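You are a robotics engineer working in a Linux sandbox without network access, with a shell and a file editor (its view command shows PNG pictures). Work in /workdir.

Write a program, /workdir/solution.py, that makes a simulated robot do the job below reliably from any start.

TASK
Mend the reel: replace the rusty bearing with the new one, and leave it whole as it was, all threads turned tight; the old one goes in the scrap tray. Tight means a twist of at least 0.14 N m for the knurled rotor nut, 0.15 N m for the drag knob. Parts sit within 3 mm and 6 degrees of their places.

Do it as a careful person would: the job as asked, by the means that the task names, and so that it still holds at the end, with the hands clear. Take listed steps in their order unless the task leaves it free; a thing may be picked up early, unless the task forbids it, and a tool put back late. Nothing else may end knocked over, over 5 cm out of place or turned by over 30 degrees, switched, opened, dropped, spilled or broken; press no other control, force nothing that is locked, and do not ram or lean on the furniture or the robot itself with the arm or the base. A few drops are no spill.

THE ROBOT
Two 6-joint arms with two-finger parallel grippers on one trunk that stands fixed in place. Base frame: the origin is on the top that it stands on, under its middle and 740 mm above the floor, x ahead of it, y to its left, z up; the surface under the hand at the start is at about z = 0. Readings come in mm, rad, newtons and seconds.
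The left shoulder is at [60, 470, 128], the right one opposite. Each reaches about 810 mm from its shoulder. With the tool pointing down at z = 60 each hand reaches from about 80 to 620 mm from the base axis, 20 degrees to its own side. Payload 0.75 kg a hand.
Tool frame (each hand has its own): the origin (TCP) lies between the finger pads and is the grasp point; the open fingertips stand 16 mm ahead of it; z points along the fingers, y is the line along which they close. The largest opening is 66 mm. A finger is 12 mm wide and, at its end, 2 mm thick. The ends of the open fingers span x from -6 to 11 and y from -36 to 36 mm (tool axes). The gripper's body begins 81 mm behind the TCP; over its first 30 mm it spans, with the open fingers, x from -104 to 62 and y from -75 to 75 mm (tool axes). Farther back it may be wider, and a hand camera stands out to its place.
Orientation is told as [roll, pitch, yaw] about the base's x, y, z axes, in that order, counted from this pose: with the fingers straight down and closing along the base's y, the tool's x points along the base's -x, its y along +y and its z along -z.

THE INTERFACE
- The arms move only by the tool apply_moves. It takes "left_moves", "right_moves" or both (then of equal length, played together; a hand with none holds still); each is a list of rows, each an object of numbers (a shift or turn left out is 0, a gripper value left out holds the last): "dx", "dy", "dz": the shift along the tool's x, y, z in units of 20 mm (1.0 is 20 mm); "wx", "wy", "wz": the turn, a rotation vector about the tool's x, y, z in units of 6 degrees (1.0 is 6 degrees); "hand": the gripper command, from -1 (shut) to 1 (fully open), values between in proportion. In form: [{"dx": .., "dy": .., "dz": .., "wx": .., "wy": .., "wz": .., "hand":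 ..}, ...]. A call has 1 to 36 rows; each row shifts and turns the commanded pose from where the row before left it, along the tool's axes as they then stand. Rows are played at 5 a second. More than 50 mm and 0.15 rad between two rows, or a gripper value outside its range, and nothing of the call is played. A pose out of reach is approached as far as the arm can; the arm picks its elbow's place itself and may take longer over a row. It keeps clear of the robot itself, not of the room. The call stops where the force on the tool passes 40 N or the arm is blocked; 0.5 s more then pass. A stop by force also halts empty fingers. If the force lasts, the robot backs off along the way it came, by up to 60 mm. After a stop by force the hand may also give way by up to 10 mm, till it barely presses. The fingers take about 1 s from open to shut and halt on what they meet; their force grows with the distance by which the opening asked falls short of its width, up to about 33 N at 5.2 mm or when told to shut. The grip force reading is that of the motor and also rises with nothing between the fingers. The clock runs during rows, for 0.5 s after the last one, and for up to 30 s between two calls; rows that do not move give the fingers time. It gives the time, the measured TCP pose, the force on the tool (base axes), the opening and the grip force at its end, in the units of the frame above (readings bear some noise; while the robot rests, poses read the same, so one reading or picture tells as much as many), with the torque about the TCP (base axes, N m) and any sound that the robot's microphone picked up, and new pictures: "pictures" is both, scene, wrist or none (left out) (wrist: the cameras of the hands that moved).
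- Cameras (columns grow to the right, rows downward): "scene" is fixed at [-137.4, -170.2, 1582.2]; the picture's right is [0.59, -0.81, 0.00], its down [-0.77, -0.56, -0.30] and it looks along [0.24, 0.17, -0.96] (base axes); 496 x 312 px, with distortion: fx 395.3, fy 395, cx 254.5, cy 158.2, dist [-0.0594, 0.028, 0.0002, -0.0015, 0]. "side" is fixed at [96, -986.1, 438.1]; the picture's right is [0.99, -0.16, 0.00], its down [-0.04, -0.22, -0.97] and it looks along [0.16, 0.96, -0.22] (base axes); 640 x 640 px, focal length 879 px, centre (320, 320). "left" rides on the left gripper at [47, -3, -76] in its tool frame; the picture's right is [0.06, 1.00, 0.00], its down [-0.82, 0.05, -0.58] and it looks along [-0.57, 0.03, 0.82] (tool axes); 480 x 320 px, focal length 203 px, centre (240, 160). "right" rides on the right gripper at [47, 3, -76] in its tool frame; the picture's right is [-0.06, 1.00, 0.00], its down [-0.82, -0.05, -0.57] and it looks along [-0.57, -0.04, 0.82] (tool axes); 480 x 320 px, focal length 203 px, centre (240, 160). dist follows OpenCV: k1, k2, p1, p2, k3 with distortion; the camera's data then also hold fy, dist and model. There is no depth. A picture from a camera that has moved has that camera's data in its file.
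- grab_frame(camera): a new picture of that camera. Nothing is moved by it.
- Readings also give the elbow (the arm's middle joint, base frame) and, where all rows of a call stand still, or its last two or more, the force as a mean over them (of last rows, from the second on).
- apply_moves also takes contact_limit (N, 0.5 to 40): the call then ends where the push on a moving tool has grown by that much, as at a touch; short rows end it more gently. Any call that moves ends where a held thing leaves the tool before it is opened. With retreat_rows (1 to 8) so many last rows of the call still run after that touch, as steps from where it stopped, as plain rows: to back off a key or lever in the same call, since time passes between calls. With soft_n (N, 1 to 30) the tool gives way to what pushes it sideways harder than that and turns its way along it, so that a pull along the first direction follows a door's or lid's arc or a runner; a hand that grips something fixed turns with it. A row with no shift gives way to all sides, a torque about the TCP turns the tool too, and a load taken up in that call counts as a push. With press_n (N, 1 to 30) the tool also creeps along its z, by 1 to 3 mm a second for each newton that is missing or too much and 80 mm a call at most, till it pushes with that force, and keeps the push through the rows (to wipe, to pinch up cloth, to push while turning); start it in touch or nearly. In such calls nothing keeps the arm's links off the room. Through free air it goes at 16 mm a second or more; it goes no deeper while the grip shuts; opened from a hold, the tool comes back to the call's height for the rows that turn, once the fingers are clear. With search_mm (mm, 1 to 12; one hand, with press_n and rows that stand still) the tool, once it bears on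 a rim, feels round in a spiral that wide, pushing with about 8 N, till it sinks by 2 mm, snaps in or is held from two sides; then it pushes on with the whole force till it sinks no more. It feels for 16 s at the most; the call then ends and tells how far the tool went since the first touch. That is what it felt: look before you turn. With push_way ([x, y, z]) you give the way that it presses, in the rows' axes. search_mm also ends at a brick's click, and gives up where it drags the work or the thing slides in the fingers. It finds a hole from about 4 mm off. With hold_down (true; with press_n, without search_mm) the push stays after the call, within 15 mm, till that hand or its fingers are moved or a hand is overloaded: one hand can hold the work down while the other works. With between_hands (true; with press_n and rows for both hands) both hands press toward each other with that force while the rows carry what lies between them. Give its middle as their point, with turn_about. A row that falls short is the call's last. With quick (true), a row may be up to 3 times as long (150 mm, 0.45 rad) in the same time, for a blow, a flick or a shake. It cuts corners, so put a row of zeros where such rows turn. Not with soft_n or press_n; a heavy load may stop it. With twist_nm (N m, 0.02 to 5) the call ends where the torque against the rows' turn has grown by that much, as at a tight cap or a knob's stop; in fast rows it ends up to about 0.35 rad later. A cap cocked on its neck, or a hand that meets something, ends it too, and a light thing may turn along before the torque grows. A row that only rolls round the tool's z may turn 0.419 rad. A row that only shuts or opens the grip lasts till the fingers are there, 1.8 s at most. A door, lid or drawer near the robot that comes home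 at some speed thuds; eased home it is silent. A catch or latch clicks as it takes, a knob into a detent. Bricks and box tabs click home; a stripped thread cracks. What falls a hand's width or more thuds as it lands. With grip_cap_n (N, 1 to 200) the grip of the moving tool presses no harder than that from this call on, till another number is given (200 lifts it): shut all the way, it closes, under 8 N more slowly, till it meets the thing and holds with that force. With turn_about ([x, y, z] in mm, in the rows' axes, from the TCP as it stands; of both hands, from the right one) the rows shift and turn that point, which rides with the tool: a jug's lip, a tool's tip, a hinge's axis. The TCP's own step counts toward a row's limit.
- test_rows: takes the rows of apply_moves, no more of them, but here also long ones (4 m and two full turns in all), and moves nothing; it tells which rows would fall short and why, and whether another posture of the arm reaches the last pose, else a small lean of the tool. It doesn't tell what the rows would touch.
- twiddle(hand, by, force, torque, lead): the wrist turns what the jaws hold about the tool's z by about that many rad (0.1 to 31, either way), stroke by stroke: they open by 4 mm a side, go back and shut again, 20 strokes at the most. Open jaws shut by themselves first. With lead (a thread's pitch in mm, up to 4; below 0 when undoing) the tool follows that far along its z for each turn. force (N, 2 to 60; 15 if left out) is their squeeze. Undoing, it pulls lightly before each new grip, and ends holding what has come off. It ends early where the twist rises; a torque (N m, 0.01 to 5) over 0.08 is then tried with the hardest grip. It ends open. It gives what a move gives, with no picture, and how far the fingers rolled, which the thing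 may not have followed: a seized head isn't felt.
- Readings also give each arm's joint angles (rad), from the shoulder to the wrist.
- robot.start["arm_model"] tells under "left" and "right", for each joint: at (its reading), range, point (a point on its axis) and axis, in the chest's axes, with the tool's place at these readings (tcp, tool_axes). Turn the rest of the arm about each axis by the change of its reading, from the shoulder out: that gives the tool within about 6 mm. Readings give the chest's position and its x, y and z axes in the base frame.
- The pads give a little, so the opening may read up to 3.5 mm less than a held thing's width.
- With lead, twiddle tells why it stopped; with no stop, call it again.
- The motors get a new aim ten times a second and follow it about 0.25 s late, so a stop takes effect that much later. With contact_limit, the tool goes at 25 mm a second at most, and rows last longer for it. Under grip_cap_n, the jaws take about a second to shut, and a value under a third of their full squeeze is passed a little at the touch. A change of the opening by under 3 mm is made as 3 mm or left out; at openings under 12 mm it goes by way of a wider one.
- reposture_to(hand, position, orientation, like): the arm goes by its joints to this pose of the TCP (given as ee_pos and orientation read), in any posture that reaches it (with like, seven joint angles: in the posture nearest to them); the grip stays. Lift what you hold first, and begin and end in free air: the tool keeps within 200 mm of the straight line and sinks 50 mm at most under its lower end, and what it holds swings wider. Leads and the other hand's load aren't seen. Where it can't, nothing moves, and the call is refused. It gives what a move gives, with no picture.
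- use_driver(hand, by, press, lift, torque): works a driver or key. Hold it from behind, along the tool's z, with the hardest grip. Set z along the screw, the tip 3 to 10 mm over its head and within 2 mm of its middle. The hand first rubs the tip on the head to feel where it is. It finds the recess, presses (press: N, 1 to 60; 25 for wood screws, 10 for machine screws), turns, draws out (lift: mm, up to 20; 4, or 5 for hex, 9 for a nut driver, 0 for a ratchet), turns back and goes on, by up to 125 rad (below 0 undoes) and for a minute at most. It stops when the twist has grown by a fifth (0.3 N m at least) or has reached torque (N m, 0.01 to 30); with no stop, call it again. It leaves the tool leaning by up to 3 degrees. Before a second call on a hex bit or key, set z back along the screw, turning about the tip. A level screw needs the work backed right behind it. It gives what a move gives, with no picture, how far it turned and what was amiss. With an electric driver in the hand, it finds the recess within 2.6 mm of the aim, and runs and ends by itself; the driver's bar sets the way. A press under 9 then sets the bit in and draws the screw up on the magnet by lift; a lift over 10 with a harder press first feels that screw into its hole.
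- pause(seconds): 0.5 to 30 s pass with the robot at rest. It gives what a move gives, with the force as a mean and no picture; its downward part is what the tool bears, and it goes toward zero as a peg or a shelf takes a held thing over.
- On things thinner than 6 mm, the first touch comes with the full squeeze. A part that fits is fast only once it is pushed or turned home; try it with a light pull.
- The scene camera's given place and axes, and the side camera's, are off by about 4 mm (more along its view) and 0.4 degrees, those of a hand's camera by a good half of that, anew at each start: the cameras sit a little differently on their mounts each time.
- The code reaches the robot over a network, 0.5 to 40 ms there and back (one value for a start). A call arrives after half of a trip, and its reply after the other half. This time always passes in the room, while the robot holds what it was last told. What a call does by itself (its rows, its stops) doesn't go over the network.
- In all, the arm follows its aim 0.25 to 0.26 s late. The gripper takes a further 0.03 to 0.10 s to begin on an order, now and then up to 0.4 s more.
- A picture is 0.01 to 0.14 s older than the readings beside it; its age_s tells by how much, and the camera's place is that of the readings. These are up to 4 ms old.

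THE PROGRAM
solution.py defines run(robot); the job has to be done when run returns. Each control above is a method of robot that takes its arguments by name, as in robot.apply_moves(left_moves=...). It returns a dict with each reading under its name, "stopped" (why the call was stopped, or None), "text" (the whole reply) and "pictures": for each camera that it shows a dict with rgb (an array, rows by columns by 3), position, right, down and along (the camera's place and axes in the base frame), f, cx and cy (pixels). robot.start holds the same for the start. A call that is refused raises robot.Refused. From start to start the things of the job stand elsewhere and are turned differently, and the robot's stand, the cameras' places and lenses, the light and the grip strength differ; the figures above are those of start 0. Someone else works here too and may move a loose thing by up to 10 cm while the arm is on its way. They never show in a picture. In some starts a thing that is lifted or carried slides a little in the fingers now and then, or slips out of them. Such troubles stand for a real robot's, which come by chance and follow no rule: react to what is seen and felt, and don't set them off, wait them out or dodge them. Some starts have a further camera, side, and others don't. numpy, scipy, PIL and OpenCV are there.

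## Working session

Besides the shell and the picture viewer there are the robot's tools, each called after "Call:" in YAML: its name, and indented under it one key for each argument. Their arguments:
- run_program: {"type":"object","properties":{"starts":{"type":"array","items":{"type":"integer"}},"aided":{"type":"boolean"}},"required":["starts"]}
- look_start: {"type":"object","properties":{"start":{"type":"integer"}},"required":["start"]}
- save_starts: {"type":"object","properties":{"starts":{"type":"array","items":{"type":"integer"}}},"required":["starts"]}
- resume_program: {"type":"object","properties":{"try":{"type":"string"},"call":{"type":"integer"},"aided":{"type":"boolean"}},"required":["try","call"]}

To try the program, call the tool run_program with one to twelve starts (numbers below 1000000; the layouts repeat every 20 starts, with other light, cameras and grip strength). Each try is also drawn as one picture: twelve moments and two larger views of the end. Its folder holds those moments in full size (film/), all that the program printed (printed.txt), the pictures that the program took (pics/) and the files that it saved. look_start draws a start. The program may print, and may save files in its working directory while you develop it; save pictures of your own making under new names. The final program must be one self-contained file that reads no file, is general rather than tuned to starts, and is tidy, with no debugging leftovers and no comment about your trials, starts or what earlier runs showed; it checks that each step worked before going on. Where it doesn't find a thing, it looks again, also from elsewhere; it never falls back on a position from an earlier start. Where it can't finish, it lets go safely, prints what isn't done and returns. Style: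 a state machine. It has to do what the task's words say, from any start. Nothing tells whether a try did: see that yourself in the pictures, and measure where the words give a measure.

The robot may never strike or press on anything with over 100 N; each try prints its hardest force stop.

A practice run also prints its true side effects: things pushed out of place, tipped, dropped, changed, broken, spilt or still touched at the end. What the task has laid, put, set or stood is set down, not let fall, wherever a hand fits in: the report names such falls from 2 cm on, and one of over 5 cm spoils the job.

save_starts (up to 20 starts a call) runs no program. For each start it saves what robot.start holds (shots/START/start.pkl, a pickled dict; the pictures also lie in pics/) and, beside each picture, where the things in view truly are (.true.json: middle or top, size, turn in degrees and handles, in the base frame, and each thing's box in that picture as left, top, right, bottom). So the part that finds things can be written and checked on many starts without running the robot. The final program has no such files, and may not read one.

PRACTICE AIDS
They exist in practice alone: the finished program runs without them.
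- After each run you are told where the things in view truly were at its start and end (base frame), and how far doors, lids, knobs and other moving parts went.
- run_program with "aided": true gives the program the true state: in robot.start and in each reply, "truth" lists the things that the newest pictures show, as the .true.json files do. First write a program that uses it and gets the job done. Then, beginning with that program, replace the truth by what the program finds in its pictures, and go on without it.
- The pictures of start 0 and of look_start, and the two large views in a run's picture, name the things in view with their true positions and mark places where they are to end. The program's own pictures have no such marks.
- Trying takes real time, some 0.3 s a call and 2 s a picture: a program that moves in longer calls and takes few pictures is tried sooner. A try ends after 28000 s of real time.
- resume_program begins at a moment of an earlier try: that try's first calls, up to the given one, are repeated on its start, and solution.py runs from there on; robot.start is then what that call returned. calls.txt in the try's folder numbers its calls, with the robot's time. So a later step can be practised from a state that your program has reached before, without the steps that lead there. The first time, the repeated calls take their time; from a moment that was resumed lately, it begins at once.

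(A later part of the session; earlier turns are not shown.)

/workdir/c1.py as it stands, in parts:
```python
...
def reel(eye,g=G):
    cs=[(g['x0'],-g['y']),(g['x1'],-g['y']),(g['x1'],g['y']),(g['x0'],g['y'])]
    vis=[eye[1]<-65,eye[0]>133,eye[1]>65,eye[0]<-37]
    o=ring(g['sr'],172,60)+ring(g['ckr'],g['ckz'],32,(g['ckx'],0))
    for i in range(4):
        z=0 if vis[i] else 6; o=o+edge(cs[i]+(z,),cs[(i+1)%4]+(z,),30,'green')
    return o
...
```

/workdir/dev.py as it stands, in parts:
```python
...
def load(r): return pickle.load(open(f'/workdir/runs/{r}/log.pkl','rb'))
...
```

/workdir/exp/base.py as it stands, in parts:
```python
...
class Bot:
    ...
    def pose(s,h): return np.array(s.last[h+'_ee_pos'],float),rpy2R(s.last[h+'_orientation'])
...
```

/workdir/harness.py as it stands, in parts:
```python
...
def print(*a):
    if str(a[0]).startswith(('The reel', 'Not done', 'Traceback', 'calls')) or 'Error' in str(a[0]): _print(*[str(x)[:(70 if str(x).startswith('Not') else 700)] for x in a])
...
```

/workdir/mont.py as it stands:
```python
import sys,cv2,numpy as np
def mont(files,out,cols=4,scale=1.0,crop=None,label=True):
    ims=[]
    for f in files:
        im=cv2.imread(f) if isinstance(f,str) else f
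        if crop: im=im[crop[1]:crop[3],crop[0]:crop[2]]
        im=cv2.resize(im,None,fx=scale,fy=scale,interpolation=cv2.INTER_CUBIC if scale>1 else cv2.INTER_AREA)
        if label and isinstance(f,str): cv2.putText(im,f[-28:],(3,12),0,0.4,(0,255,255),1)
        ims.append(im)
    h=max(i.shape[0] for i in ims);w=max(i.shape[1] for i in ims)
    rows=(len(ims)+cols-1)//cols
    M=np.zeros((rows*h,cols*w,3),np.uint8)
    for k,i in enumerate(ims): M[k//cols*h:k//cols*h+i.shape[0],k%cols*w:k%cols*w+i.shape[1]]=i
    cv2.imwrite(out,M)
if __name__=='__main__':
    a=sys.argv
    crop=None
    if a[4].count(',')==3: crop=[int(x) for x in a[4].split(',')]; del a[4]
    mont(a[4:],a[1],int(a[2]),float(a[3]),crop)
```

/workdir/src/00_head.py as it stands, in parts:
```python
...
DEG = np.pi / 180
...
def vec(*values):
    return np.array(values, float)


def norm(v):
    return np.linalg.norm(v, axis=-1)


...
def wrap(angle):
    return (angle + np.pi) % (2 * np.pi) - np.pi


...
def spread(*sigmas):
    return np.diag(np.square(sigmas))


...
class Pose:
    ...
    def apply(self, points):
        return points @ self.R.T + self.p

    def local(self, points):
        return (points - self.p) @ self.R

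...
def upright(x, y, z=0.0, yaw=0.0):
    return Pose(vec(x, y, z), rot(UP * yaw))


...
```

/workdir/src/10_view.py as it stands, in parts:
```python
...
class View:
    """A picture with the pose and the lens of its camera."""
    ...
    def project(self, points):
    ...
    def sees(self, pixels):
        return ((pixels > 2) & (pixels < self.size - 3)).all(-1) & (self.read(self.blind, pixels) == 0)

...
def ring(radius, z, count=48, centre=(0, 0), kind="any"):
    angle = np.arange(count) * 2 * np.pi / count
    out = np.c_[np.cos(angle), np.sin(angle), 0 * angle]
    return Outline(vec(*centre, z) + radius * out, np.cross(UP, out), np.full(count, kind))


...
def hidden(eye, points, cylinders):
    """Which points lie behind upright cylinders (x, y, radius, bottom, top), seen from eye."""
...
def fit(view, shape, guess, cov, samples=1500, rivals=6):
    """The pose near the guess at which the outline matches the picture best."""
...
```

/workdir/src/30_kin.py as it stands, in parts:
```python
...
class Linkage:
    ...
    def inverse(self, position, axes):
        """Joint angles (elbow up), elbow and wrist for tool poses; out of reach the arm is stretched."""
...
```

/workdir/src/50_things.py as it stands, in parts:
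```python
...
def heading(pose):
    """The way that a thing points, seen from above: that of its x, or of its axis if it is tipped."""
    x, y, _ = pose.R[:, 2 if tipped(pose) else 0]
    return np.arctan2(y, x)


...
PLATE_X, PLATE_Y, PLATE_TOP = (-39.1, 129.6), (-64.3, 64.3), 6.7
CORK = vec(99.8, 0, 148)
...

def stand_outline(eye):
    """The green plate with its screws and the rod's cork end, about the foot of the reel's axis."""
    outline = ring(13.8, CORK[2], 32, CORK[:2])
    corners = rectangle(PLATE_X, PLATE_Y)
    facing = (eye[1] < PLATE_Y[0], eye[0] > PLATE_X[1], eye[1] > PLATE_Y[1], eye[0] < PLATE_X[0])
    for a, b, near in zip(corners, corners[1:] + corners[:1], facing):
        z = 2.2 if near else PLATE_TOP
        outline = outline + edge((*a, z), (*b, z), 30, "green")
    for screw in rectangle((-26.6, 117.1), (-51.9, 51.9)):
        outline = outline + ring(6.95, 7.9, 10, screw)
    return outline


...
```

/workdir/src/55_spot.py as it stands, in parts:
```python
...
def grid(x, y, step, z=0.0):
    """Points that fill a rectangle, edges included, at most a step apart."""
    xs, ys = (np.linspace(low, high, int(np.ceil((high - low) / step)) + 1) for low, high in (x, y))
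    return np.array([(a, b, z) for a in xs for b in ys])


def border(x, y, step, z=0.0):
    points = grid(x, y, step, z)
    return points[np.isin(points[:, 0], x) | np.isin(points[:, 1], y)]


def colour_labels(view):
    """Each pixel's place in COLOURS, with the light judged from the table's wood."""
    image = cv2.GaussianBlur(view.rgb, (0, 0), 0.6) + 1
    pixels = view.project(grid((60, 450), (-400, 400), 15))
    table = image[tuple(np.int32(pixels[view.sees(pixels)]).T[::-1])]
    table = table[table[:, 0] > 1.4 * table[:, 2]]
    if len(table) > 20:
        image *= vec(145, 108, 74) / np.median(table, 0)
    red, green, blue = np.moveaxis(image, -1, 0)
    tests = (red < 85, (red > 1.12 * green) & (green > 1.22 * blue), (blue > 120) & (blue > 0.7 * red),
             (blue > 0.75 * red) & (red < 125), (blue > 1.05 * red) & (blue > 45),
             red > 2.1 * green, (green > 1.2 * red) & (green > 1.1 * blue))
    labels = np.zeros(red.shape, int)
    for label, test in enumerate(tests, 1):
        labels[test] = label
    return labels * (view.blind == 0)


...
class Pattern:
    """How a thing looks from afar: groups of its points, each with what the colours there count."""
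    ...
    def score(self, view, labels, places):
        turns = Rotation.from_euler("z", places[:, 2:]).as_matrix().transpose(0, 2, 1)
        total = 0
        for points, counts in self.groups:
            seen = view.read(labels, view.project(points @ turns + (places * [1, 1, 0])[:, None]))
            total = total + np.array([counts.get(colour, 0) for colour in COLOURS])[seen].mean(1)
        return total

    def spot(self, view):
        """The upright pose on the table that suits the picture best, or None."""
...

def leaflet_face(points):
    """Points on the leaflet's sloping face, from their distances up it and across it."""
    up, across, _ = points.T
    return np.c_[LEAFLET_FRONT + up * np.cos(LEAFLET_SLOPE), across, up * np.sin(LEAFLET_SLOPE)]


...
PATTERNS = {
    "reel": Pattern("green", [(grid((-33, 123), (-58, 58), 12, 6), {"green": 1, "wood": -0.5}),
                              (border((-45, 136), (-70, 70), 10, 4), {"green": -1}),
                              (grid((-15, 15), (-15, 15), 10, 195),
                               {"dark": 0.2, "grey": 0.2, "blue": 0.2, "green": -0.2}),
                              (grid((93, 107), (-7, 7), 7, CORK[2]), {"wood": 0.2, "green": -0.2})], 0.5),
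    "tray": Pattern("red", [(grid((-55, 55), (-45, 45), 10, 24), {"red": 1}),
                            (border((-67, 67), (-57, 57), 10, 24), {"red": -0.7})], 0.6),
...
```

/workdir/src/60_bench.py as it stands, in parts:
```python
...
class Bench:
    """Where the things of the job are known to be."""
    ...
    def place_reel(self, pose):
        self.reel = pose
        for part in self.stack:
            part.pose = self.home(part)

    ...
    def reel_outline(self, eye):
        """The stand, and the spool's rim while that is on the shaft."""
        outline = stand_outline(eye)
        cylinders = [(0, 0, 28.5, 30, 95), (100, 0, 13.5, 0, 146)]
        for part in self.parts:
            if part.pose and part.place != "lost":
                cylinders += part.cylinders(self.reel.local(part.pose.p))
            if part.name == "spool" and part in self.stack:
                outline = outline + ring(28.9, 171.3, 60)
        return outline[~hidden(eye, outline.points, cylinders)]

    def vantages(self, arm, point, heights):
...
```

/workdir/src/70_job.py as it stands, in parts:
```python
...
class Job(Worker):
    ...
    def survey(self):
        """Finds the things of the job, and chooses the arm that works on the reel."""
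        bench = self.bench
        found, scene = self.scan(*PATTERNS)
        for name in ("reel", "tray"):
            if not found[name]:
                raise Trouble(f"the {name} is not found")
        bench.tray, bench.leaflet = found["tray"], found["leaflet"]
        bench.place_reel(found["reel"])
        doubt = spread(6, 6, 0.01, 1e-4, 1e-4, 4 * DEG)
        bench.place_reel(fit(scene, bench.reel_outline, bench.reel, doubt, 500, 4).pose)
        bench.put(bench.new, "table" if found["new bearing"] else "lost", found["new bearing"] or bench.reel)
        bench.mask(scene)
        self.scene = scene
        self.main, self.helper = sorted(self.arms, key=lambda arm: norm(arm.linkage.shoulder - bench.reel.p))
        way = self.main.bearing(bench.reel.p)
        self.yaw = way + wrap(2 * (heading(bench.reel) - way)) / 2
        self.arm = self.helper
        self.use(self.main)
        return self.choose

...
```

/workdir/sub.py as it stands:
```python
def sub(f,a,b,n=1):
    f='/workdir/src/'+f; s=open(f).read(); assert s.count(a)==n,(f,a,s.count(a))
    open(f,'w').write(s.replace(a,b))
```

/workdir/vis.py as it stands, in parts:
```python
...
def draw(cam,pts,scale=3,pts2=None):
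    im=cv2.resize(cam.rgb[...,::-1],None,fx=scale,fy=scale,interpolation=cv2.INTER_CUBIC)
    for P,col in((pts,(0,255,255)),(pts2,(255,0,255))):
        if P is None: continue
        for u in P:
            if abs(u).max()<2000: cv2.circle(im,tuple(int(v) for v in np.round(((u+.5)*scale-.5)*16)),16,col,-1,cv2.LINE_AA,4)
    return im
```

```bash
cd /workdir && cat > z4.py <<'EOF'
from dev import *
import json
D=pickle.load(open('v/scenes.pk','rb'))
def true(s):
    T={}
    for f in glob.glob(f'/workdir/shots/{s%20}/pics/*.true.json')+glob.glob(f'/workdir/shots/{1000+s%20}/pics/*.true.json'):
        j=json.load(open(f)); j=j if isinstance(j,list) else j.get('things',j)
        for t in j: T[t['name']]=t
    out={}
    k=T.get('drag knob') or T.get('loaded spool'); out['reel']=upright(*k['centre'][:2])
    if 'new bearing' in T: out['new bearing']=upright(*T['new bearing']['centre'][:2])
    t=T.get('scrap tray inside') or T.get('scrap tray'); c=t.get('centre') or t.get('top') or t.get('top_centre'); out['tray']=upright(*c[:2],0,t['yaw']*DEG)
    if 'leaflet' in T: out['leaflet']=upright(*T['leaflet']['centre'][:2],0,(T['leaflet']['yaw']+90)*DEG)
    return out
if __name__=='__main__':
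    for s,p in sorted(D.items()):
        scene=View(p); T=true(s); lab=colour_labels(scene); line='%3d'%s
        for n,P in PATTERNS.items():
            f=P.spot(scene)
            if not f or n not in T: line+=' | %s -'%n[:4]; continue
            sc=P.score(scene,lab,np.array([[*f.p[:2],heading(f)]]))[0]
            e=wrap(heading(f)-heading(T[n])) if n!='tray' else wrap(2*(heading(f)-heading(T[n])))/2
            line+=' | %s %.2f %3.0f %3.0f'%(n[:4],sc,norm((f.p-T[n].p)[:2]),e/DEG*(n!='new bearing'))
            if n=='reel':
                bench=Bench(); bench.place_reel(f)
                r=fit(scene, bench.reel_outline, bench.reel, spread(6, 6, 0.01, 1e-4, 1e-4, 4 * DEG), 500, 4)
                line+=' sup %.2f %3.0f %4.1f'%(r.support,norm((r.pose.p-T[n].p)[:2]),heading(r.pose)/DEG)
        print(line)
EOF
python z4.py
```

```text
  0 | reel 0.80  14   0 sup 0.90  17 -0.2 | tray 0.99  17  -0 | new  1.83  18   0 | leaf 0.81  27  -1
  1 | reel 0.83  13   2 sup 0.96  10  0.4 | tray 1.00   7   1 | new  2.00   8  -0 | leaf 0.77   3   0
  2 | reel 0.86  11   0 sup 0.89  10  0.0 | tray 1.00  10  -3 | new  2.00  11   0 | leaf 0.81  21   0
  4 | reel 0.88   5  -1 sup 0.93   6 -0.1 | tray 0.98   7   3 | new  1.98   7  -0 | leaf 0.77  11   0
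  5 | reel 0.55   9  -3 sup 0.91   7 -0.1 | tray 1.00  10  -2 | new  1.76   6   0 | leaf 0.72   6  -1
  7 | reel 0.84   2  -0 sup 0.91   2 -0.2 | tray 0.97   1  -0 | new  2.00   1   0 | leaf 0.82   9  -1
 13 | reel 0.85   8  -2 sup 0.98   7 -0.0 | tray 1.00   8   2 | new  2.00   7   0 | leaf 0.68  11  -0
 14 | reel 0.87  14   1 sup 0.92  14  0.3 | tray 1.00  15  -1 | new  2.00  15  -0 | leaf 0.79  15  -1
 16 | reel 0.80   7  -0 sup 0.95   5  0.1 | tray 1.00   7  -1 | new  1.94   6   0 | leaf 0.77  11   1
 19 | reel 0.71   7  -1 sup 0.96   4 -0.1 | tray 1.00   3   2 | new  1.91   6  -0 | leaf 0.69  13  -1
 21 | reel 0.87  14  -1 sup 0.92   9  0.2 | tray 0.99   7   1 | new  1.98   7   0 | leaf 0.76   6   0
 23 | reel 0.76  16   3 sup 0.92  10 -0.1 | tray 0.99   9   1 | new  1.87  11  -0 | leaf 0.86   8  -1
 26 | reel 0.78   8   1 sup 0.88   4 -0.3 | tray 0.99   7  -0 | new  2.00   3  -0 | leaf 0.71   6  -1
 28 | reel 0.84   6  -1 sup 0.94   6 -0.1 | tray 0.99  12  -1 | new  1.70   7   0 | leaf 0.76  12  -1
 29 | reel 0.75  17  -2 sup 0.87  11  0.0 | tray 1.00  13   1 | new  2.00  13   0 | leaf -
 30 | reel 0.67   8   2 sup 0.91   3  0.4 | tray 0.97   2   4 | new  2.00   1  -0 | leaf 0.78   4  -0
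 31 | reel 0.66   6  -2 sup 0.86   5 -0.0 | tray - | new  1.57 139   0 | leaf -
 32 | reel 0.82   7   2 sup 0.92   9  0.1 | tray 0.98  11  -2 | new  1.96  10  -0 | leaf -
 35 | reel 0.73   7  -0 sup 0.92   8 -0.1 | tray 0.99   9   2 | new  2.00   9  -0 | leaf 0.77  13  -0
 37 | reel 0.89   7   1 sup 0.95   4 -0.2 | tray 1.00   5   2 | new  1.98   3   0 | leaf 0.77  15  -2
 38 | reel 0.83  14   1 sup 0.91  14  0.0 | tray 0.97  14   0 | new  1.98  14   0 | leaf 0.78   9   0
 40 | reel 0.84  10   0 sup 0.89  10  0.2 | tray 1.00   8  -2 | new  2.00   8   0 | leaf 0.79  12  -1
 41 | reel 0.84   9   2 sup 0.93   3 -0.2 | tray 1.00   3   1 | new  2.00   3  -0 | leaf 0.75   5  -1
 42 | reel 0.73  20   3 sup 0.93   9  0.3 | tray 0.97   9  -1 | new  1.85   9   0 | leaf 0.78  18  -1
 43 | reel 0.89   7   0 sup 0.89   6  0.1 | tray 1.00   9   1 | new  2.00  10  -0 | leaf 0.83   9   0
 44 | reel 0.87   7  -1 sup 0.94   7  0.0 | tray 1.00   5  -1 | new  2.00   7  -0 | leaf 0.79  10  -0
 45 | reel 0.75   8   1 sup 0.91   7  0.1 | tray 1.00   8  -2 | new  2.00   6  -0 | leaf 0.71  12   1
 46 | reel 0.84  12   2 sup 0.91   9  0.3 | tray 1.00  12  -2 | new  2.00  11   0 | leaf 0.77  14  -1
 47 | reel 0.52   5   0 sup 0.81   3  0.3 | tray 1.00   6  -0 | new  2.00   3   0 | leaf 0.80  10  -0
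 48 | reel 0.89   4  -1 sup 0.98   2 -0.3 | tray 1.00   2  -0 | new  1.94   6   0 | leaf 0.71   9  -1
 49 | reel 0.75   7   0 sup 0.90   8 -0.1 | tray 1.00   8   1 | new  2.00   9  -0 | leaf -
 50 | reel 0.87  10  -1 sup 0.94   8  0.4 | tray 0.97   7  -5 | new  1.96   7  -0 | leaf 0.76  17  -0
 53 | reel 0.69   8  -0 sup 0.96   7 -0.2 | tray 0.82   7   2 | new  1.70   8  -0 | leaf 0.74  17  -0
 54 | reel 0.84   3  -4 sup 0.83   4  0.1 | tray 1.00   7   3 | new  2.00   3  -0 | leaf 0.76  10   0
 56 | reel 0.78  15   3 sup 0.91  11 -0.0 | tray 1.00   9   0 | new  1.89  13   0 | leaf 0.82   3   1
 60 | reel 0.82   6  -2 sup 0.94   5  0.1 | tray 1.00   6   1 | new  2.00   8   0 | leaf 0.80  14  -0
 61 | reel 0.81   7   7 sup 0.92   7  0.6 | tray 0.99   8   3 | new  1.98   6   0 | leaf 0.75  13   1
 62 | reel 0.71   5   3 sup 0.94   4 -0.1 | tray 1.00   2  -1 | new  2.00   1   0 | leaf 0.78  12  -1
 63 | reel 0.84  11  -1 sup 0.94   8 -0.1 | tray 1.00   8  -1 | new  1.87  10   0 | leaf 0.83   3  -1
 64 | reel 0.85  13   1 sup 0.93   9  0.2 | tray 0.98   6   3 | new  2.00   9   0 | leaf 0.76  15  -1
 65 | reel 0.84  15  -1 sup 0.91  13  0.5 | tray 1.00  16  -3 | new  2.00  12  -0 | leaf 0.64  22   2
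 66 | reel 0.78   4  -1 sup 0.91   5  0.3 | tray 0.94   4   1 | new  1.91   4  -0 | leaf 0.66   5   0
 67 | reel 0.88   2   0 sup 0.94   1 -0.0 | tray 1.00   2  -3 | new  2.00   2  -0 | leaf 0.79   6  -1
 68 | reel 0.74   9   5 sup 0.92   3  0.4 | tray - | new  1.79   3  -0 | leaf 0.68  12  -0
 69 | reel 0.83  11  -2 sup 0.92  13 -0.3 | tray 1.00  12   1 | new  1.91  14   0 | leaf -
 70 | reel 0.76   5   1 sup 0.85   7  0.1 | tray 0.88   6  -3 | new  1.77   5  -0 | leaf 0.75  11  -0
 71 | reel 0.72  19   5 sup 0.88  11  0.4 | tray 0.84  12  -1 | new  1.59   7   0 | leaf -
 72 | reel 0.82   6  -0 sup 0.90   4  0.5 | tray 0.99   3   3 | new  1.74   5  -0 | leaf -
 73 | reel 0.76   4   1 sup 0.94   3 -0.1 | tray 0.98   5  -0 | new  2.00   6  -0 | leaf 0.76  15  -2
 74 | reel 0.84  11  -4 sup 0.91  11 -0.6 | tray 1.00  10  -0 | new  2.00  11  -0 | leaf 0.79  20  -2
 75 | reel 0.85   4   1 sup 0.91   4  0.0 | tray 1.00   4  -0 | new  2.00   4  -0 | leaf 0.78  10   1
 76 | reel 0.73   1   2 sup 0.93   3  0.4 | tray 1.00   5   2 | new  1.82   2  -0 | leaf 0.82   5  -1
 77 | reel 0.79   9  -0 sup 0.83   9  0.3 | tray 1.00  10  -1 | new  1.81  11   0 | leaf 0.74  13   1
 78 | reel 0.80   7   2 sup 0.89   3  0.1 | tray 0.91   9  -6 | new  1.87   2  -0 | leaf 0.76  10  -0
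 79 | reel 0.73  13  -2 sup 0.92   7 -0.1 | tray 1.00   7   2 | new  1.92   7  -0 | leaf 0.66   6   1
 80 | reel 0.76  10  -1 sup 0.93  11  0.6 | tray 1.00   7   1 | new  1.79  10  -0 | leaf 0.79  12  -1
 81 | reel 0.85  13   3 sup 0.92  15  0.4 | tray 1.00  16  -1 | new  1.98  16   0 | leaf 0.75  25  -0
 82 | reel 0.77   9   2 sup 0.91  13 -0.0 | tray 0.99  12   1 | new  2.00  15   0 | leaf 0.77  13  -1
 83 | reel 0.89   6   1 sup 0.96   6 -0.2 | tray 1.00   7  -0 | new  2.00   6   0 | leaf 0.81   8   0
 84 | reel 0.80   4   9 sup 0.85  12  0.4 | tray 0.95  12  -0 | new  1.96  12   0 | leaf 0.74  31   0
 85 | reel 0.85   7  -1 sup 0.90   9  0.1 | tray 0.98   4  -3 | new  2.00   6  -0 | leaf 0.66  16   1
 86 | reel 0.62  54  50 sup 0.21  60 46.5 | tray 0.86  12  -0 | new  2.00   8   0 | leaf 0.64  19  -0
 87 | reel 0.88   2  -1 sup 0.96   2  0.8 | tray 1.00   1  -1 | new  2.00   5   0 | leaf 0.80   3   1
 88 | reel 0.76   2   1 sup 0.85   2  0.0 | tray - | new  1.76   1   0 | leaf 0.69  15   0
 89 | reel 0.75   9  -1 sup 0.93   8  0.1 | tray 1.00   9  -2 | new  1.85   9  -0 | leaf -
 90 | reel 0.82   8  -1 sup 0.90   9 -0.0 | tray 0.98  10   0 | new  1.83  10  -0 | leaf 0.81   9  -1
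 91 | reel 0.84   9   4 sup 0.88  11  0.6 | tray 0.95  15  -3 | new  1.56  14   0 | leaf -
 92 | reel 0.86   8  -1 sup 0.90   6 -0.1 | tray 0.99   7   4 | new  1.91   6   0 | leaf -
 93 | reel 0.78   6  -1 sup 0.95   6 -0.3 | tray 1.00   6   2 | new  1.96   6   0 | leaf 0.71  17  -2
 94 | reel 0.76  12   4 sup 0.87  11  0.5 | tray 0.85   7   0 | new  2.00  10  -0 | leaf 0.74   8   0
 95 | reel 0.73   4   1 sup 0.91   5  0.2 | tray 1.00   8  -1 | new  2.00   7  -0 | leaf 0.80  13  -0
```

```bash
cd /workdir && cat > z5.py <<'EOF'
from z4 import *
out=[]
for s,p in sorted(D.items()):
    v=View(p); T=true(s); bench=Bench(); bench.place_reel(T['reel'])
    r=fit(v, bench.reel_outline, bench.reel, spread(8, 8, 0.01, 1e-4, 1e-4, 1 * DEG), 1500, 4).pose
    image = cv2.GaussianBlur(v.rgb, (0, 0), 0.6) + 1
    px = v.project(grid((60, 450), (-400, 400), 15)); table = image[tuple(np.int32(px[v.sees(px)]).T[::-1])]; table = table[table[:, 0] > 1.4 * table[:, 2]]
    m=np.median(table,0); image*=vec(145,108,74)/m
    g=grid((-30,120),(-55,55),6,6); eye=r.local(v.pose.p); g=g[~hidden(eye,g,[(0,0,45,0,200),(100,0,18,0,150)])]
    c=image[tuple(np.int32(np.rint(v.project(r.apply(g)))).T[::-1])]
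    out.append((s,*m,len(table),*np.percentile(c[:,1]/c[:,0],(20,50)),*np.percentile(c[:,1]/c[:,2],(20,50))))
out=np.array(out)
print(out[np.argsort(out[:,7])][:8]); print(out[np.argsort(out[:,5])][:8]); print(out.min(0),out.max(0))
EOF
python z5.py
```

```text
[[  47.    134.49  108.12   75.93 1267.      0.91    1.01    1.09    1.19]
 [  95.    147.94  108.22   73.43 1246.      1.      1.3     1.18    1.35]
 [  35.    147.58  109.66   73.43 1245.      0.99    1.25    1.18    1.35]
 [  83.    145.88  108.84   71.04 1273.      1.07    1.33    1.19    1.34]
 [   5.    158.16  119.6    77.88 1259.      0.96    1.14    1.19    1.34]
 [  62.    156.02  119.12   80.05 1329.      0.99    1.22    1.19    1.35]
 [  19.    158.83  121.5    81.37 1339.      1.02    1.26    1.2     1.35]
 [  43.    128.2    95.58   65.35 1259.      1.11    1.35    1.22    1.35]]
[[  47.    134.49  108.12   75.93 1267.      0.91    1.01    1.09    1.19]
 [   5.    158.16  119.6    77.88 1259.      0.96    1.14    1.19    1.34]
 [  62.    156.02  119.12   80.05 1329.      0.99    1.22    1.19    1.35]
 [  35.    147.58  109.66   73.43 1245.      0.99    1.25    1.18    1.35]
 [  95.    147.94  108.22   73.43 1246.      1.      1.3     1.18    1.35]
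 [  19.    158.83  121.5    81.37 1339.      1.02    1.26    1.2     1.35]
 [  53.    190.14  139.77   91.3  1340.      1.07    1.23    1.25    1.34]
 [  87.    135.22   98.85   63.78 1339.      1.07    1.35    1.23    1.35]]
[   0.    114.32   86.64   57.14 1072.      0.91    1.01    1.09    1.19] [  95.    199.4   149.45  108.74 1392.      1.28    1.45    1.36    1.39]
```

```bash
cd /workdir && python - <<'EOF'
from sub import sub
sub('50_things.py','''def stand_outline(eye):
    """The green plate with its screws and the rod's cork end, about the foot of the reel's axis."""
    outline = ring(13.8, CORK[2], 32, CORK[:2])
''','''def reel_outline(eye, spool=True, cylinders=((0, 0, 28.5, 95, 171),)):
    """The green plate with its screws, the rod's cork end and the spool's rim, where no cylinder hides them."""
    outline = ring(13.8, CORK[2], 32, CORK[:2]) + ring(28.9, 171.3, 60)[:60 * spool]
''')
sub('50_things.py','''        outline = outline + ring(6.95, 7.9, 10, screw)
    return outline
''','''        outline = outline + ring(6.95, 7.9, 10, screw)
    return outline[~hidden(eye, outline.points, [(0, 0, 28.5, 30, 95), (100, 0, 13.5, 0, 146), *cylinders])]
''')
sub('60_bench.py','''        """The stand, and the spool's rim while that is on the shaft."""
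        outline = stand_outline(eye)
        cylinders = [(0, 0, 28.5, 30, 95), (100, 0, 13.5, 0, 146)]
        for part in self.parts:
            if part.pose and part.place != "lost":
                cylinders += part.cylinders(self.reel.local(part.pose.p))
            if part.name == "spool" and part in self.stack:
                outline = outline + ring(28.9, 171.3, 60)
        return outline[~hidden(eye, outline.points, cylinders)]
''','''        """What shows of the reel with the parts where they are now."""
        cylinders = [cylinder for part in self.parts if part.pose and part.place != "lost"
                     for cylinder in part.cylinders(self.reel.local(part.pose.p))]
        return reel_outline(eye, any(part.name == "spool" for part in self.stack), cylinders)
''')
sub('55_spot.py','''def leaflet_face(points):''','''class ReelPattern(Pattern):
    def spot(self, view):
        """Colours only tell where the plate is; the reel's outline, tried at every turn about that, has to match."""
        rough, middle = super().spot(view), upright(np.mean(PLATE_X), 0)
        if not rough:
            return None
        guesses = [rough @ middle @ upright(0, 0, 0, turn * DEG) @ middle.inverse() for turn in range(0, 360, 10)]
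        fits = [fit(view, reel_outline, guess, spread(9, 9, 0.01, 1e-4, 1e-4, 4 * DEG), 600, 2) for guess in guesses]
        found = max(fits, key=lambda found: found.merit)
        return found.pose if found.support > 0.6 else None


def leaflet_face(points):''')
sub('55_spot.py','''    "reel": Pattern("green", [(grid((-33, 123), (-58, 58), 12, 6), {"green": 1, "wood": -0.5}),
                              (border((-45, 136), (-70, 70), 10, 4), {"green": -1}),
                              (grid((-15, 15), (-15, 15), 10, 195),
                               {"dark": 0.2, "grey": 0.2, "blue": 0.2, "green": -0.2}),
                              (grid((93, 107), (-7, 7), 7, CORK[2]), {"wood": 0.2, "green": -0.2})], 0.5),
''','''    "reel": ReelPattern("green", [(grid((-33, 123), (-58, 58), 12, 6), {"green": 1, "grey": 0.5, "wood": -0.5}),
                                  (border((-45, 136), (-70, 70), 10, 4), {"green": -1, "grey": -0.5})], 0.25),
''')
sub('55_spot.py','(green > 1.2 * red) & (green > 1.1 * blue)','(green > 1.1 * red) & (green > 1.12 * blue)')
sub('70_job.py','''        doubt = spread(6, 6, 0.01, 1e-4, 1e-4, 4 * DEG)
        bench.place_reel(fit(scene, bench.reel_outline, bench.reel, doubt, 500, 4).pose)
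''','')
EOF
cat > z6.py <<'EOF'
from z4 import *
import time
mode=sys.argv[1]; rng=np.random.default_rng(1)
_f=fit; log=[]
def fit(*a):
    r=_f(*a); log.append(r); return r
import dev; dev.fit=fit
items=sorted(D.items())
if mode=='shots': items=[(int(d.split('/')[1]),pickle.load(open(d,'rb'))['pictures']['scene']) for d in sorted(glob.glob('shots/*/start.pkl'))]
for s,p in items:
    p=dict(p)
    if mode=='aug':
        im=np.float32(p['rgb']); g=im.mean(2,keepdims=True); im=g+(im-g)*rng.uniform(.75,1.1); im=im*rng.uniform(.9,1.1,3)*rng.uniform(.7,1.2)+rng.uniform(0,12)
        im=cv2.GaussianBlur(np.float32(im),(0,0),rng.uniform(.2,.7))+rng.normal(0,rng.uniform(0,3),im.shape); p['rgb']=np.uint8(np.clip(im,0,255))
    scene=View(p); T=true(s); lab=colour_labels(scene); log.clear(); t=time.time()
    P=PATTERNS['reel']; f=P.spot(scene); t=time.time()-t; r=Pattern.spot(P,scene)
    if not r: print(s,'no rough'); continue
    sc=P.score(scene,lab,np.array([[*r.p[:2],heading(r)]]))[0]
    b=max(log,key=lambda f:f.merit); o=max((x for x in log if abs(wrap(heading(x.pose)-heading(b.pose)))>.2),key=lambda f:f.merit)
    e=norm((r.apply(vec(45,0,0))-T['reel'].apply(vec(45,0,0)))[:2])
    others={n:PATTERNS[n].spot(scene) for n in ('new bearing','tray')}
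    bad=[n+('?' if not q else '!') for n,q in others.items() if n in T and (not q or norm((q.p-T[n].p)[:2])>25)]
    if not f or b.support<.8 or b.merit-o.merit<20 or sc<.45 or e>20 or bad or s==86: print(s,'rough %.2f e %.0f yaw %.0f'%(sc,e,heading(r)/DEG),'best %.2f %.0f other %.2f %.0f'%(b.support,b.merit,o.support,o.merit),f and ('%.0f %.1f'%(norm((f.p-T['reel'].p)[:2]),heading(f)/DEG)),'%.1fs'%t,bad)
EOF
(python z6.py plain > v/p.txt &  python z6.py aug > v/q.txt; wait); cat v/p.txt; echo; cat v/q.txt
```

```text
0 rough 0.64 e 18 yaw 180 best 0.87 42 other 0.71 25 17 -0.4 1.1s []
4 rough 0.69 e 9 yaw -179 best 0.91 66 other 0.84 51 6 -0.1 1.2s []
5 rough 0.44 e 9 yaw 1 best 0.92 50 other 0.75 36 8 -0.3 1.0s []
14 rough 0.71 e 17 yaw 0 best 0.92 55 other 0.78 37 14 0.3 1.1s []
21 rough 0.70 e 9 yaw 180 best 0.88 58 other 0.80 42 9 0.2 1.2s []
23 rough 0.61 e 11 yaw 179 best 0.87 45 other 0.75 32 9 -0.2 1.1s []
28 rough 0.63 e 8 yaw -1 best 0.91 48 other 0.79 35 6 -0.1 1.1s []
31 rough 0.58 e 5 yaw 179 best 0.86 51 other 0.77 36 5 0.1 1.3s ['tray?']
32 rough 0.66 e 6 yaw -178 best 0.90 51 other 0.78 33 9 0.1 1.1s []
38 rough 0.68 e 13 yaw -178 best 0.94 54 other 0.76 34 14 0.1 1.2s []
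40 rough 0.68 e 9 yaw 2 best 0.91 60 other 0.74 40 10 -0.0 1.2s []
42 rough 0.59 e 12 yaw 179 best 0.88 45 other 0.71 25 9 0.1 1.1s []
47 rough 0.44 e 5 yaw -2 best 0.79 42 other 0.59 18 4 0.1 1.4s []
54 rough 0.69 e 5 yaw -0 best 0.86 49 other 0.77 33 4 0.2 1.2s []
60 rough 0.66 e 7 yaw -1 best 0.93 63 other 0.80 46 5 0.2 1.2s []
63 rough 0.65 e 9 yaw 2 best 0.93 51 other 0.75 31 8 -0.1 1.1s []
64 rough 0.65 e 11 yaw 180 best 0.92 66 other 0.77 47 9 0.1 1.3s []
66 rough 0.67 e 7 yaw -176 best 0.89 60 other 0.79 42 5 0.3 1.3s []
68 rough 0.63 e 4 yaw 1 best 0.94 56 other 0.80 34 3 0.3 1.3s ['tray?']
69 rough 0.62 e 12 yaw -1 best 0.95 48 other 0.74 32 13 -0.4 1.1s []
71 rough 0.60 e 11 yaw -177 best 0.86 42 other 0.71 23 11 0.1 1.1s []
72 rough 0.64 e 6 yaw -1 best 0.91 53 other 0.76 35 4 0.2 1.1s []
85 rough 0.69 e 9 yaw 180 best 0.89 64 other 0.76 45 9 0.1 1.3s []
86 rough 0.64 e 7 yaw -177 best 0.90 56 other 0.70 32 7 0.1 1.3s []
88 rough 0.67 e 2 yaw -180 best 0.89 58 other 0.79 40 2 0.1 1.2s ['tray?']
90 rough 0.60 e 12 yaw -1 best 0.90 50 other 0.74 32 9 -0.1 1.1s []
91 rough 0.66 e 9 yaw -180 best 0.85 48 other 0.76 35 11 0.3 1.2s []
92 rough 0.71 e 7 yaw 179 best 0.86 53 other 0.76 34 6 0.1 1.1s []

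0 rough 0.53 e 17 yaw 179 best 0.77 37 other 0.69 25 17 -1.0 1.1s []
4 rough 0.61 e 7 yaw -179 best 0.78 46 other 0.69 29 6 -0.1 1.2s []
5 rough 0.39 e 9 yaw 1 best 0.91 49 other 0.74 33 8 -0.3 1.0s []
14 rough 0.49 e 15 yaw -179 best 0.86 43 other 0.70 23 13 0.2 1.0s []
19 rough 0.27 e 6 yaw 1 best 0.92 57 other 0.75 35 4 -0.2 1.1s []
21 rough 0.50 e 11 yaw 179 best 0.79 39 other 0.71 26 10 -0.3 1.2s []
23 rough 0.62 e 11 yaw -178 best 0.87 38 other 0.64 21 9 -0.5 1.1s []
29 rough 0.42 e 11 yaw -179 best 0.81 47 other 0.61 19 10 0.0 1.2s []
31 rough 0.56 e 5 yaw 179 best 0.81 46 other 0.77 34 5 0.2 1.2s ['tray?']
32 rough 0.44 e 8 yaw -179 best 0.87 42 other 0.75 26 8 0.1 1.1s []
38 rough 0.62 e 14 yaw 179 best 0.84 38 other 0.67 20 15 -0.5 1.2s []
40 rough 0.38 e 12 yaw 179 best 0.84 56 other 0.72 37 10 0.2 1.2s []
41 rough 0.42 e 3 yaw -179 best 0.87 52 other 0.68 27 3 -0.3 1.2s []
42 rough 0.39 e 9 yaw 3 best 0.79 35 other 0.63 16 9 0.1 1.1s []
43 rough 0.66 e 7 yaw -180 best 0.80 50 other 0.66 26 6 0.2 1.3s []
47 rough 0.27 e 6 yaw 179 best 0.68 27 other 0.48 2 3 0.1 1.3s []
49 rough 0.39 e 9 yaw 180 best 0.82 50 other 0.63 20 8 -0.2 1.2s []
53 rough 0.31 e 9 yaw 0 best 0.87 42 other 0.68 22 8 0.3 1.1s []
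54 rough 0.61 e 8 yaw -179 best 0.81 44 other 0.70 27 4 0.2 1.2s []
56 rough 0.30 e 8 yaw 178 best 0.85 57 other 0.66 27 11 -0.1 1.3s []
60 rough 0.58 e 5 yaw 1 best 0.87 52 other 0.78 35 5 0.3 1.2s []
63 rough 0.35 e 10 yaw 1 best 0.76 32 other 0.62 16 7 -0.6 1.1s []
65 rough 0.58 e 14 yaw -180 best 0.88 49 other 0.70 31 13 0.2 1.2s []
66 rough 0.65 e 4 yaw -179 best 0.77 42 other 0.67 26 5 0.6 1.3s []
68 rough 0.67 e 5 yaw -179 best 0.88 50 other 0.78 34 3 0.2 1.2s []
69 rough 0.49 e 12 yaw 2 best 0.83 37 other 0.75 26 13 0.3 1.1s []
70 rough 0.61 e 6 yaw 179 best 0.84 41 other 0.75 25 6 0.3 1.2s []
71 rough 0.62 e 12 yaw 0 best 0.74 34 other 0.66 17 11 0.5 1.1s []
72 rough 0.50 e 6 yaw 3 best 0.86 37 other 0.69 20 4 -0.1 1.1s []
74 rough 0.39 e 13 yaw 179 best 0.84 48 other 0.66 25 11 -0.8 1.3s []
75 rough 0.60 e 5 yaw -1 best 0.88 57 other 0.75 37 4 -0.1 1.3s []
76 rough 0.33 e 4 yaw 180 best 0.91 45 other 0.67 26 2 -0.1 1.3s []
77 rough 0.48 e 6 yaw -178 best 0.81 50 other 0.66 31 9 0.3 1.4s []
78 rough 0.52 e 1 yaw -180 best 0.85 43 other 0.73 28 3 -0.7 1.3s []
79 rough 0.63 e 9 yaw 178 best 0.84 47 other 0.68 27 8 -0.1 1.4s []
80 rough 0.49 e 13 yaw 1 best 0.80 37 other 0.69 24 12 1.4 1.2s []
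82 rough 0.46 e 14 yaw -177 best 0.81 39 other 0.68 21 11 0.0 1.3s []
84 rough 0.57 e 12 yaw 0 best 0.80 38 other 0.65 21 12 -0.0 1.3s []
85 rough 0.71 e 6 yaw -180 best 0.80 47 other 0.71 33 9 0.1 1.3s []
86 rough 0.41 e 7 yaw -179 best 0.82 43 other 0.68 22 6 0.2 1.3s ['tray?']
88 rough 0.31 e 3 yaw 176 best 0.84 48 other 0.72 32 2 0.4 1.2s ['tray?']
89 rough 0.68 e 7 yaw -180 best 0.85 47 other 0.73 32 8 0.3 1.2s []
90 rough 0.56 e 7 yaw 1 best 0.85 38 other 0.67 23 9 -0.0 1.1s []
91 rough 0.54 e 10 yaw -176 best 0.81 40 other 0.66 21 10 0.7 1.1s []
92 rough 0.44 e 7 yaw 177 best 0.87 46 other 0.75 30 5 0.1 1.1s []
93 rough 0.59 e 6 yaw 179 best 0.92 57 other 0.78 37 6 -0.3 1.2s []
95 rough 0.41 e 7 yaw -2 best 0.81 48 other 0.69 30 5 0.5 1.3s []
```

Call:
save_starts:
  starts: [1020,1021,1022,1023,1024,1025,1026,1027,1028,1029,1030,1031,1032,1033,1034,1035,1036,1037,1038,1039]

```text
shots/1020: start.pkl, pics/000_scene.true.json, pics/000_right.true.json, pics/000_left.true.json, pics/000_side.true.json
shots/1021: start.pkl, pics/000_scene.true.json, pics/000_right.true.json, pics/000_left.true.json, pics/000_side.true.json
shots/1022: start.pkl, pics/000_scene.true.json, pics/000_right.true.json, pics/000_left.true.json, pics/000_side.true.json
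shots/1023: start.pkl, pics/000_scene.true.json, pics/000_right.true.json, pics/000_left.true.json, pics/000_side.true.json
shots/1024: start.pkl, pics/000_scene.true.json, pics/000_right.true.json, pics/000_left.true.json, pics/000_side.true.json
shots/1025: start.pkl, pics/000_scene.true.json, pics/000_right.true.json, pics/000_left.true.json, pics/000_side.true.json
shots/1026: start.pkl, pics/000_scene.true.json, pics/000_right.true.json, pics/000_left.true.json, pics/000_side.true.json
shots/1027: start.pkl, pics/000_scene.true.json, pics/000_right.true.json, pics/000_left.true.json, pics/000_side.true.json
shots/1028: start.pkl, pics/000_scene.true.json, pics/000_right.true.json, pics/000_left.true.json, pics/000_side.true.json
shots/1029: start.pkl, pics/000_scene.true.json, pics/000_right.true.json, pics/000_left.true.json, pics/000_side.true.json
shots/1030: start.pkl, pics/000_scene.true.json, pics/000_right.true.json, pics/000_left.true.json, pics/000_side.true.json
shots/1031: start.pkl, pics/000_scene.true.json, pics/000_right.true.json, pics/000_left.true.json, pics/000_side.true.json
shots/1032: start.pkl, pics/000_scene.true.json, pics/000_right.true.json, pics/000_left.true.json, pics/000_side.true.json
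shots/1033: start.pkl, pics/000_scene.true.json, pics/000_right.true.json, pics/000_left.true.json, pics/000_side.true.json
shots/1034: start.pkl, pics/000_scene.true.json, pics/000_right.true.json, pics/000_left.true.json, pics/000_side.true.json
shots/1035: start.pkl, pics/000_scene.true.json, pics/000_right.true.json, pics/000_left.true.json, pics/000_side.true.json
shots/1036: start.pkl, pics/000_scene.true.json, pics/000_right.true.json, pics/000_left.true.json, pics/000_side.true.json
shots/1037: start.pkl, pics/000_scene.true.json, pics/000_right.true.json, pics/000_left.true.json, pics/000_side.true.json
shots/1038: start.pkl, pics/000_scene.true.json, pics/000_right.true.json, pics/000_left.true.json, pics/000_side.true.json
shots/1039: start.pkl, pics/000_scene.true.json, pics/000_right.true.json, pics/000_left.true.json, pics/000_side.true.json
```

Call:
save_starts:
  starts: [1040,1041,1042,1043,1044,1045,1046,1047,1048,1049,1050,1051,1052,1053,1054,1055,1056,1057,1058,1059]

```text
shots/1040: start.pkl, pics/000_scene.true.json, pics/000_right.true.json, pics/000_left.true.json, pics/000_side.true.json
shots/1041: start.pkl, pics/000_scene.true.json, pics/000_right.true.json, pics/000_left.true.json, pics/000_side.true.json
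shots/1042: start.pkl, pics/000_scene.true.json, pics/000_right.true.json, pics/000_left.true.json, pics/000_side.true.json
shots/1043: start.pkl, pics/000_scene.true.json, pics/000_right.true.json, pics/000_left.true.json, pics/000_side.true.json
shots/1044: start.pkl, pics/000_scene.true.json, pics/000_right.true.json, pics/000_left.true.json, pics/000_side.true.json
shots/1045: start.pkl, pics/000_scene.true.json, pics/000_right.true.json, pics/000_left.true.json, pics/000_side.true.json
shots/1046: start.pkl, pics/000_scene.true.json, pics/000_right.true.json, pics/000_left.true.json, pics/000_side.true.json
shots/1047: start.pkl, pics/000_scene.true.json, pics/000_right.true.json, pics/000_left.true.json, pics/000_side.true.json
shots/1048: start.pkl, pics/000_scene.true.json, pics/000_right.true.json, pics/000_left.true.json, pics/000_side.true.json
shots/1049: start.pkl, pics/000_scene.true.json, pics/000_right.true.json, pics/000_left.true.json, pics/000_side.true.json
shots/1050: start.pkl, pics/000_scene.true.json, pics/000_right.true.json, pics/000_left.true.json, pics/000_side.true.json
shots/1051: start.pkl, pics/000_scene.true.json, pics/000_right.true.json, pics/000_left.true.json, pics/000_side.true.json
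shots/1052: start.pkl, pics/000_scene.true.json, pics/000_right.true.json, pics/000_left.true.json, pics/000_side.true.json
shots/1053: start.pkl, pics/000_scene.true.json, pics/000_right.true.json, pics/000_left.true.json, pics/000_side.true.json
shots/1054: start.pkl, pics/000_scene.true.json, pics/000_right.true.json, pics/000_left.true.json, pics/000_side.true.json
shots/1055: start.pkl, pics/000_scene.true.json, pics/000_right.true.json, pics/000_left.true.json, pics/000_side.true.json
shots/1056: start.pkl, pics/000_scene.true.json, pics/000_right.true.json, pics/000_left.true.json, pics/000_side.true.json
shots/1057: start.pkl, pics/000_scene.true.json, pics/000_right.true.json, pics/000_left.true.json, pics/000_side.true.json
shots/1058: start.pkl, pics/000_scene.true.json, pics/000_right.true.json, pics/000_left.true.json, pics/000_side.true.json
shots/1059: start.pkl, pics/000_scene.true.json, pics/000_right.true.json, pics/000_left.true.json, pics/000_side.true.json
```

```bash
cd /workdir && cat > z7.py <<'EOF'
from z4 import *
items=sorted(D.items())+[(int(d.split('/')[1]),pickle.load(open(d,'rb'))['pictures']['scene']) for d in sorted(glob.glob('shots/1???/start.pkl'))]
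ims=[]; rows=[]
for s,p in items:
    v=View(p); T=true(s)
    image = cv2.GaussianBlur(v.rgb, (0, 0), 0.6) + 1
    px = v.project(grid((60, 450), (-400, 400), 15)); table = image[tuple(np.int32(px[v.sees(px)]).T[::-1])]; table = table[table[:, 0] > 1.4 * table[:, 2]]
    image*=vec(145,108,74)/np.median(table,0); table=table*vec(145,108,74)/np.median(table,0)
    u=v.project(T['tray'].apply(grid((-45,45),(-35,35),8,20))); u=u[v.sees(u)]
    if len(u)<10: rows.append((s,0,0,0)); continue
    c=image[tuple(np.int32(np.rint(u)).T[::-1])]
    rows.append((s,*np.percentile(c[:,0]/c[:,1],(20,50)),np.percentile(table[:,0]/table[:,1],97)))
rows=np.array(rows); o=np.argsort(rows[:,1]); print(rows[o][:24]); print(rows[:,3].max())
for i in o[:24]:
    s,p=items[i]; v=View(p); u=np.int32(v.project(true(s)['tray'].p)); im=cv2.copyMakeBorder(np.uint8(v.rgb[...,::-1]),60,60,60,60,0)
    im=cv2.resize(im[u[1]+20:u[1]+100,u[0]+20:u[0]+100],None,fx=2,fy=2); cv2.putText(im,str(s),(3,14),0,.5,(0,255,255),1); ims.append(im)
mont(ims,'v/a.jpg',8)
EOF
python z7.py
```

```text
[[  31.      1.9     2.09    1.96]
 [1028.      1.91    2.05    2.07]
 [  68.      1.95    2.08    2.  ]
 [  88.      1.98    2.13    2.02]
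 [1002.      2.15    2.39    2.17]
 [1003.      2.16    2.37    2.31]
 [  71.      2.16    2.33    2.16]
 [1031.      2.17    2.45    2.18]
 [  70.      2.18    2.38    2.21]
 [1008.      2.18    2.32    2.21]
 [  94.      2.19    2.45    2.25]
 [  86.      2.2     2.34    2.22]
 [  66.      2.22    2.39    2.29]
 [1030.      2.24    2.39    2.22]
 [  53.      2.31    2.76    2.51]
 [1022.      2.32    2.58    2.36]
 [1037.      2.33    2.52    2.44]
 [  84.      2.33    2.5     2.37]
 [1051.      2.33    2.57    2.31]
 [   7.      2.34    2.49    2.39]
 [1024.      2.34    2.56    2.41]
 [1004.      2.35    2.58    2.43]
 [1023.      2.35    2.59    2.52]
 [  91.      2.36    2.55    2.29]]
2.88940092367963
```

View /workdir/v/a.jpg

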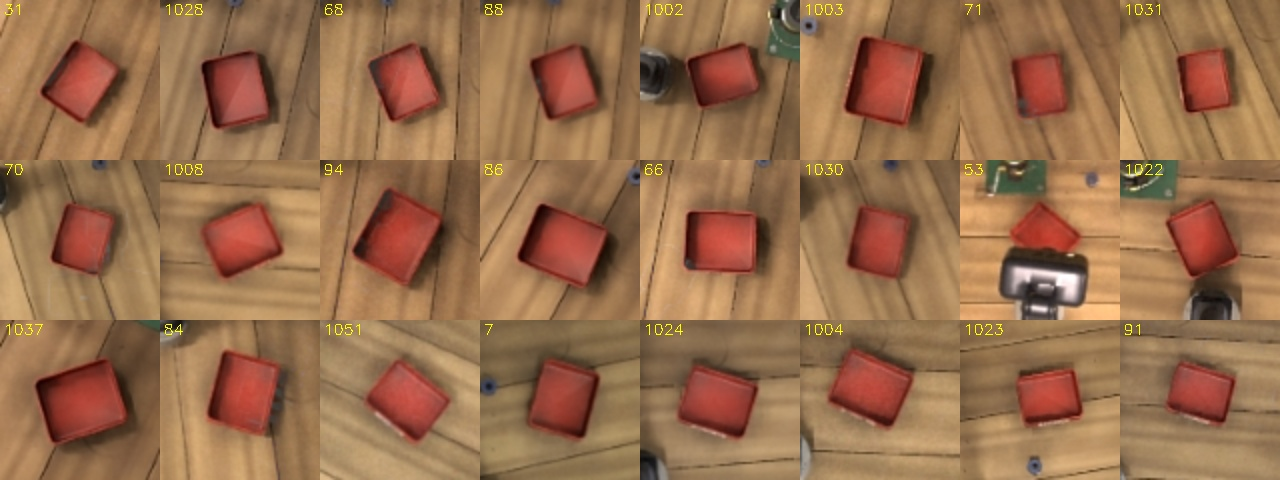

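```bash
cd /workdir && python - <<'EOF'
from sub import sub
sub('55_spot.py','red > 2.1 * green','red > 1.7 * green')
EOF
cat > z8.py <<'EOF'
from z4 import *
items=sorted(D.items())+[(int(d.split('/')[1]),pickle.load(open(d,'rb'))['pictures']['scene']) for d in sorted(glob.glob('shots/1???/start.pkl'))]
ims=[]; S={n:[] for n in PATTERNS}
for s,p in items:
    v=View(p); T=true(s); lab=colour_labels(v)
    for n in sys.argv[1:]:
        n=n.replace('_',' '); P=PATTERNS[n]; f=P.spot(v)
        if n not in T: continue
        sc=f and P.score(v,lab,np.array([[*f.p[:2],heading(f)]]))[0]; e=f and norm((f.p-T[n].p)[:2])
        if f and e<35: S[n].append(sc); continue
        print(s,n,f and '%.2f off %.0f'%(sc,e),end='; ')
        u=np.int32(v.project(T[n].p)); im=cv2.copyMakeBorder(np.uint8(v.rgb[...,::-1]),160,160,160,160,0); h=30 if n=='new bearing' else 80
        im=cv2.resize(im[u[1]+160-h:u[1]+160+h,u[0]+160-h:u[0]+160+h],(160,160)); cv2.putText(im,'%d %s'%(s,n[:4]),(3,14),0,.5,(0,255,255),1); ims.append(im)
print({n:np.sort(x)[:6] for n,x in S.items() if x})
if ims: mont(ims,'v/%s.jpg'%sys.argv[1],8)
EOF
(python z8.py tray leaflet > v/p.txt & python z8.py new_bearing > v/q.txt; wait); cat v/p.txt v/q.txt; grep -h "scan" runs/03[14]_start{69,71,72,68}/detail.txt 2>/dev/null | cut -c1-250
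```

```text
1022 leaflet 0.64 off 1284; 1034 leaflet 0.68 off 1016; 1041 leaflet None; 1045 leaflet 0.70 off 982; 1054 leaflet 0.33 off 232; {'tray': array([0.88, 0.91, 0.92, 0.93, 0.93, 0.95]), 'leaflet': array([0.26, 0.34, 0.34, 0.39, 0.42, 0.42])}
{'new bearing': array([1.62, 1.66, 1.68, 1.7 , 1.7 , 1.7 ])}
  scan {'reel': (array([300.4,  88.9]), -2), 'tray': (array([ 341.2, -103.2]), 179), 'new bearing': (array([182.1, -93.6]), 29), 'leaflet': (array([570.1, 439.3]), -9)}
  scan {'reel': (array([283.9,  89. ]), 5), 'tray': (array([ 180.8, -190.1]), -105), 'new bearing': (array([269.4,  22.9]), 39), 'leaflet': (array([465.3, 500.5]), -18)}
  scan {'reel': (array([243.6, 149.2]), 0), 'tray': (array([ 212.5, -203.1]), 51), 'new bearing': (array([292. , -78.6]), -147), 'leaflet': (array([481.5, 515.9]), 15)}
  scan {'reel': (array([300.4,  91.4]), 5), 'tray': (array([ 198.3, -155.9]), 115), 'new bearing': (array([168.8,  -6.3]), -147), 'leaflet': (array([555.1, 453.8]), -8)}
```

```bash
cd /workdir && cat > z9.py <<'EOF'
from z4 import *
ims=[]
for s in (1022,1034,1041,1045,1054):
    v=View(pickle.load(open(f'shots/{s}/start.pkl','rb'))['pictures']['scene']); P=PATTERNS['leaflet']; f=P.spot(v); T=true(s)['leaflet']; lab=colour_labels(v)
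    print(s,f and f.p,T.p,P.score(v,lab,np.array([[*T.p[:2],heading(T)]])))
    ims.append(draw(v,[v.project(q.apply(P.groups[0][0])) for q in (T,f) if q],1,text=str(s)))
mont(ims,'v/a.jpg',3)
EOF
python z9.py
```

```text
1022 [-140.86 -681.97    0.  ] [468. 448.   0.] [0.22]
1034 [-236.2  -295.27    0.  ] [506. 398.   0.] [0.19]
1041 None [369. 416.   0.] [0.24]
1045 [-218.09 -362.81    0.  ] [415. 388.   0.] [0.3]
1054 [565.39 622.7    0.  ] [506. 398.   0.] [0.26]
```

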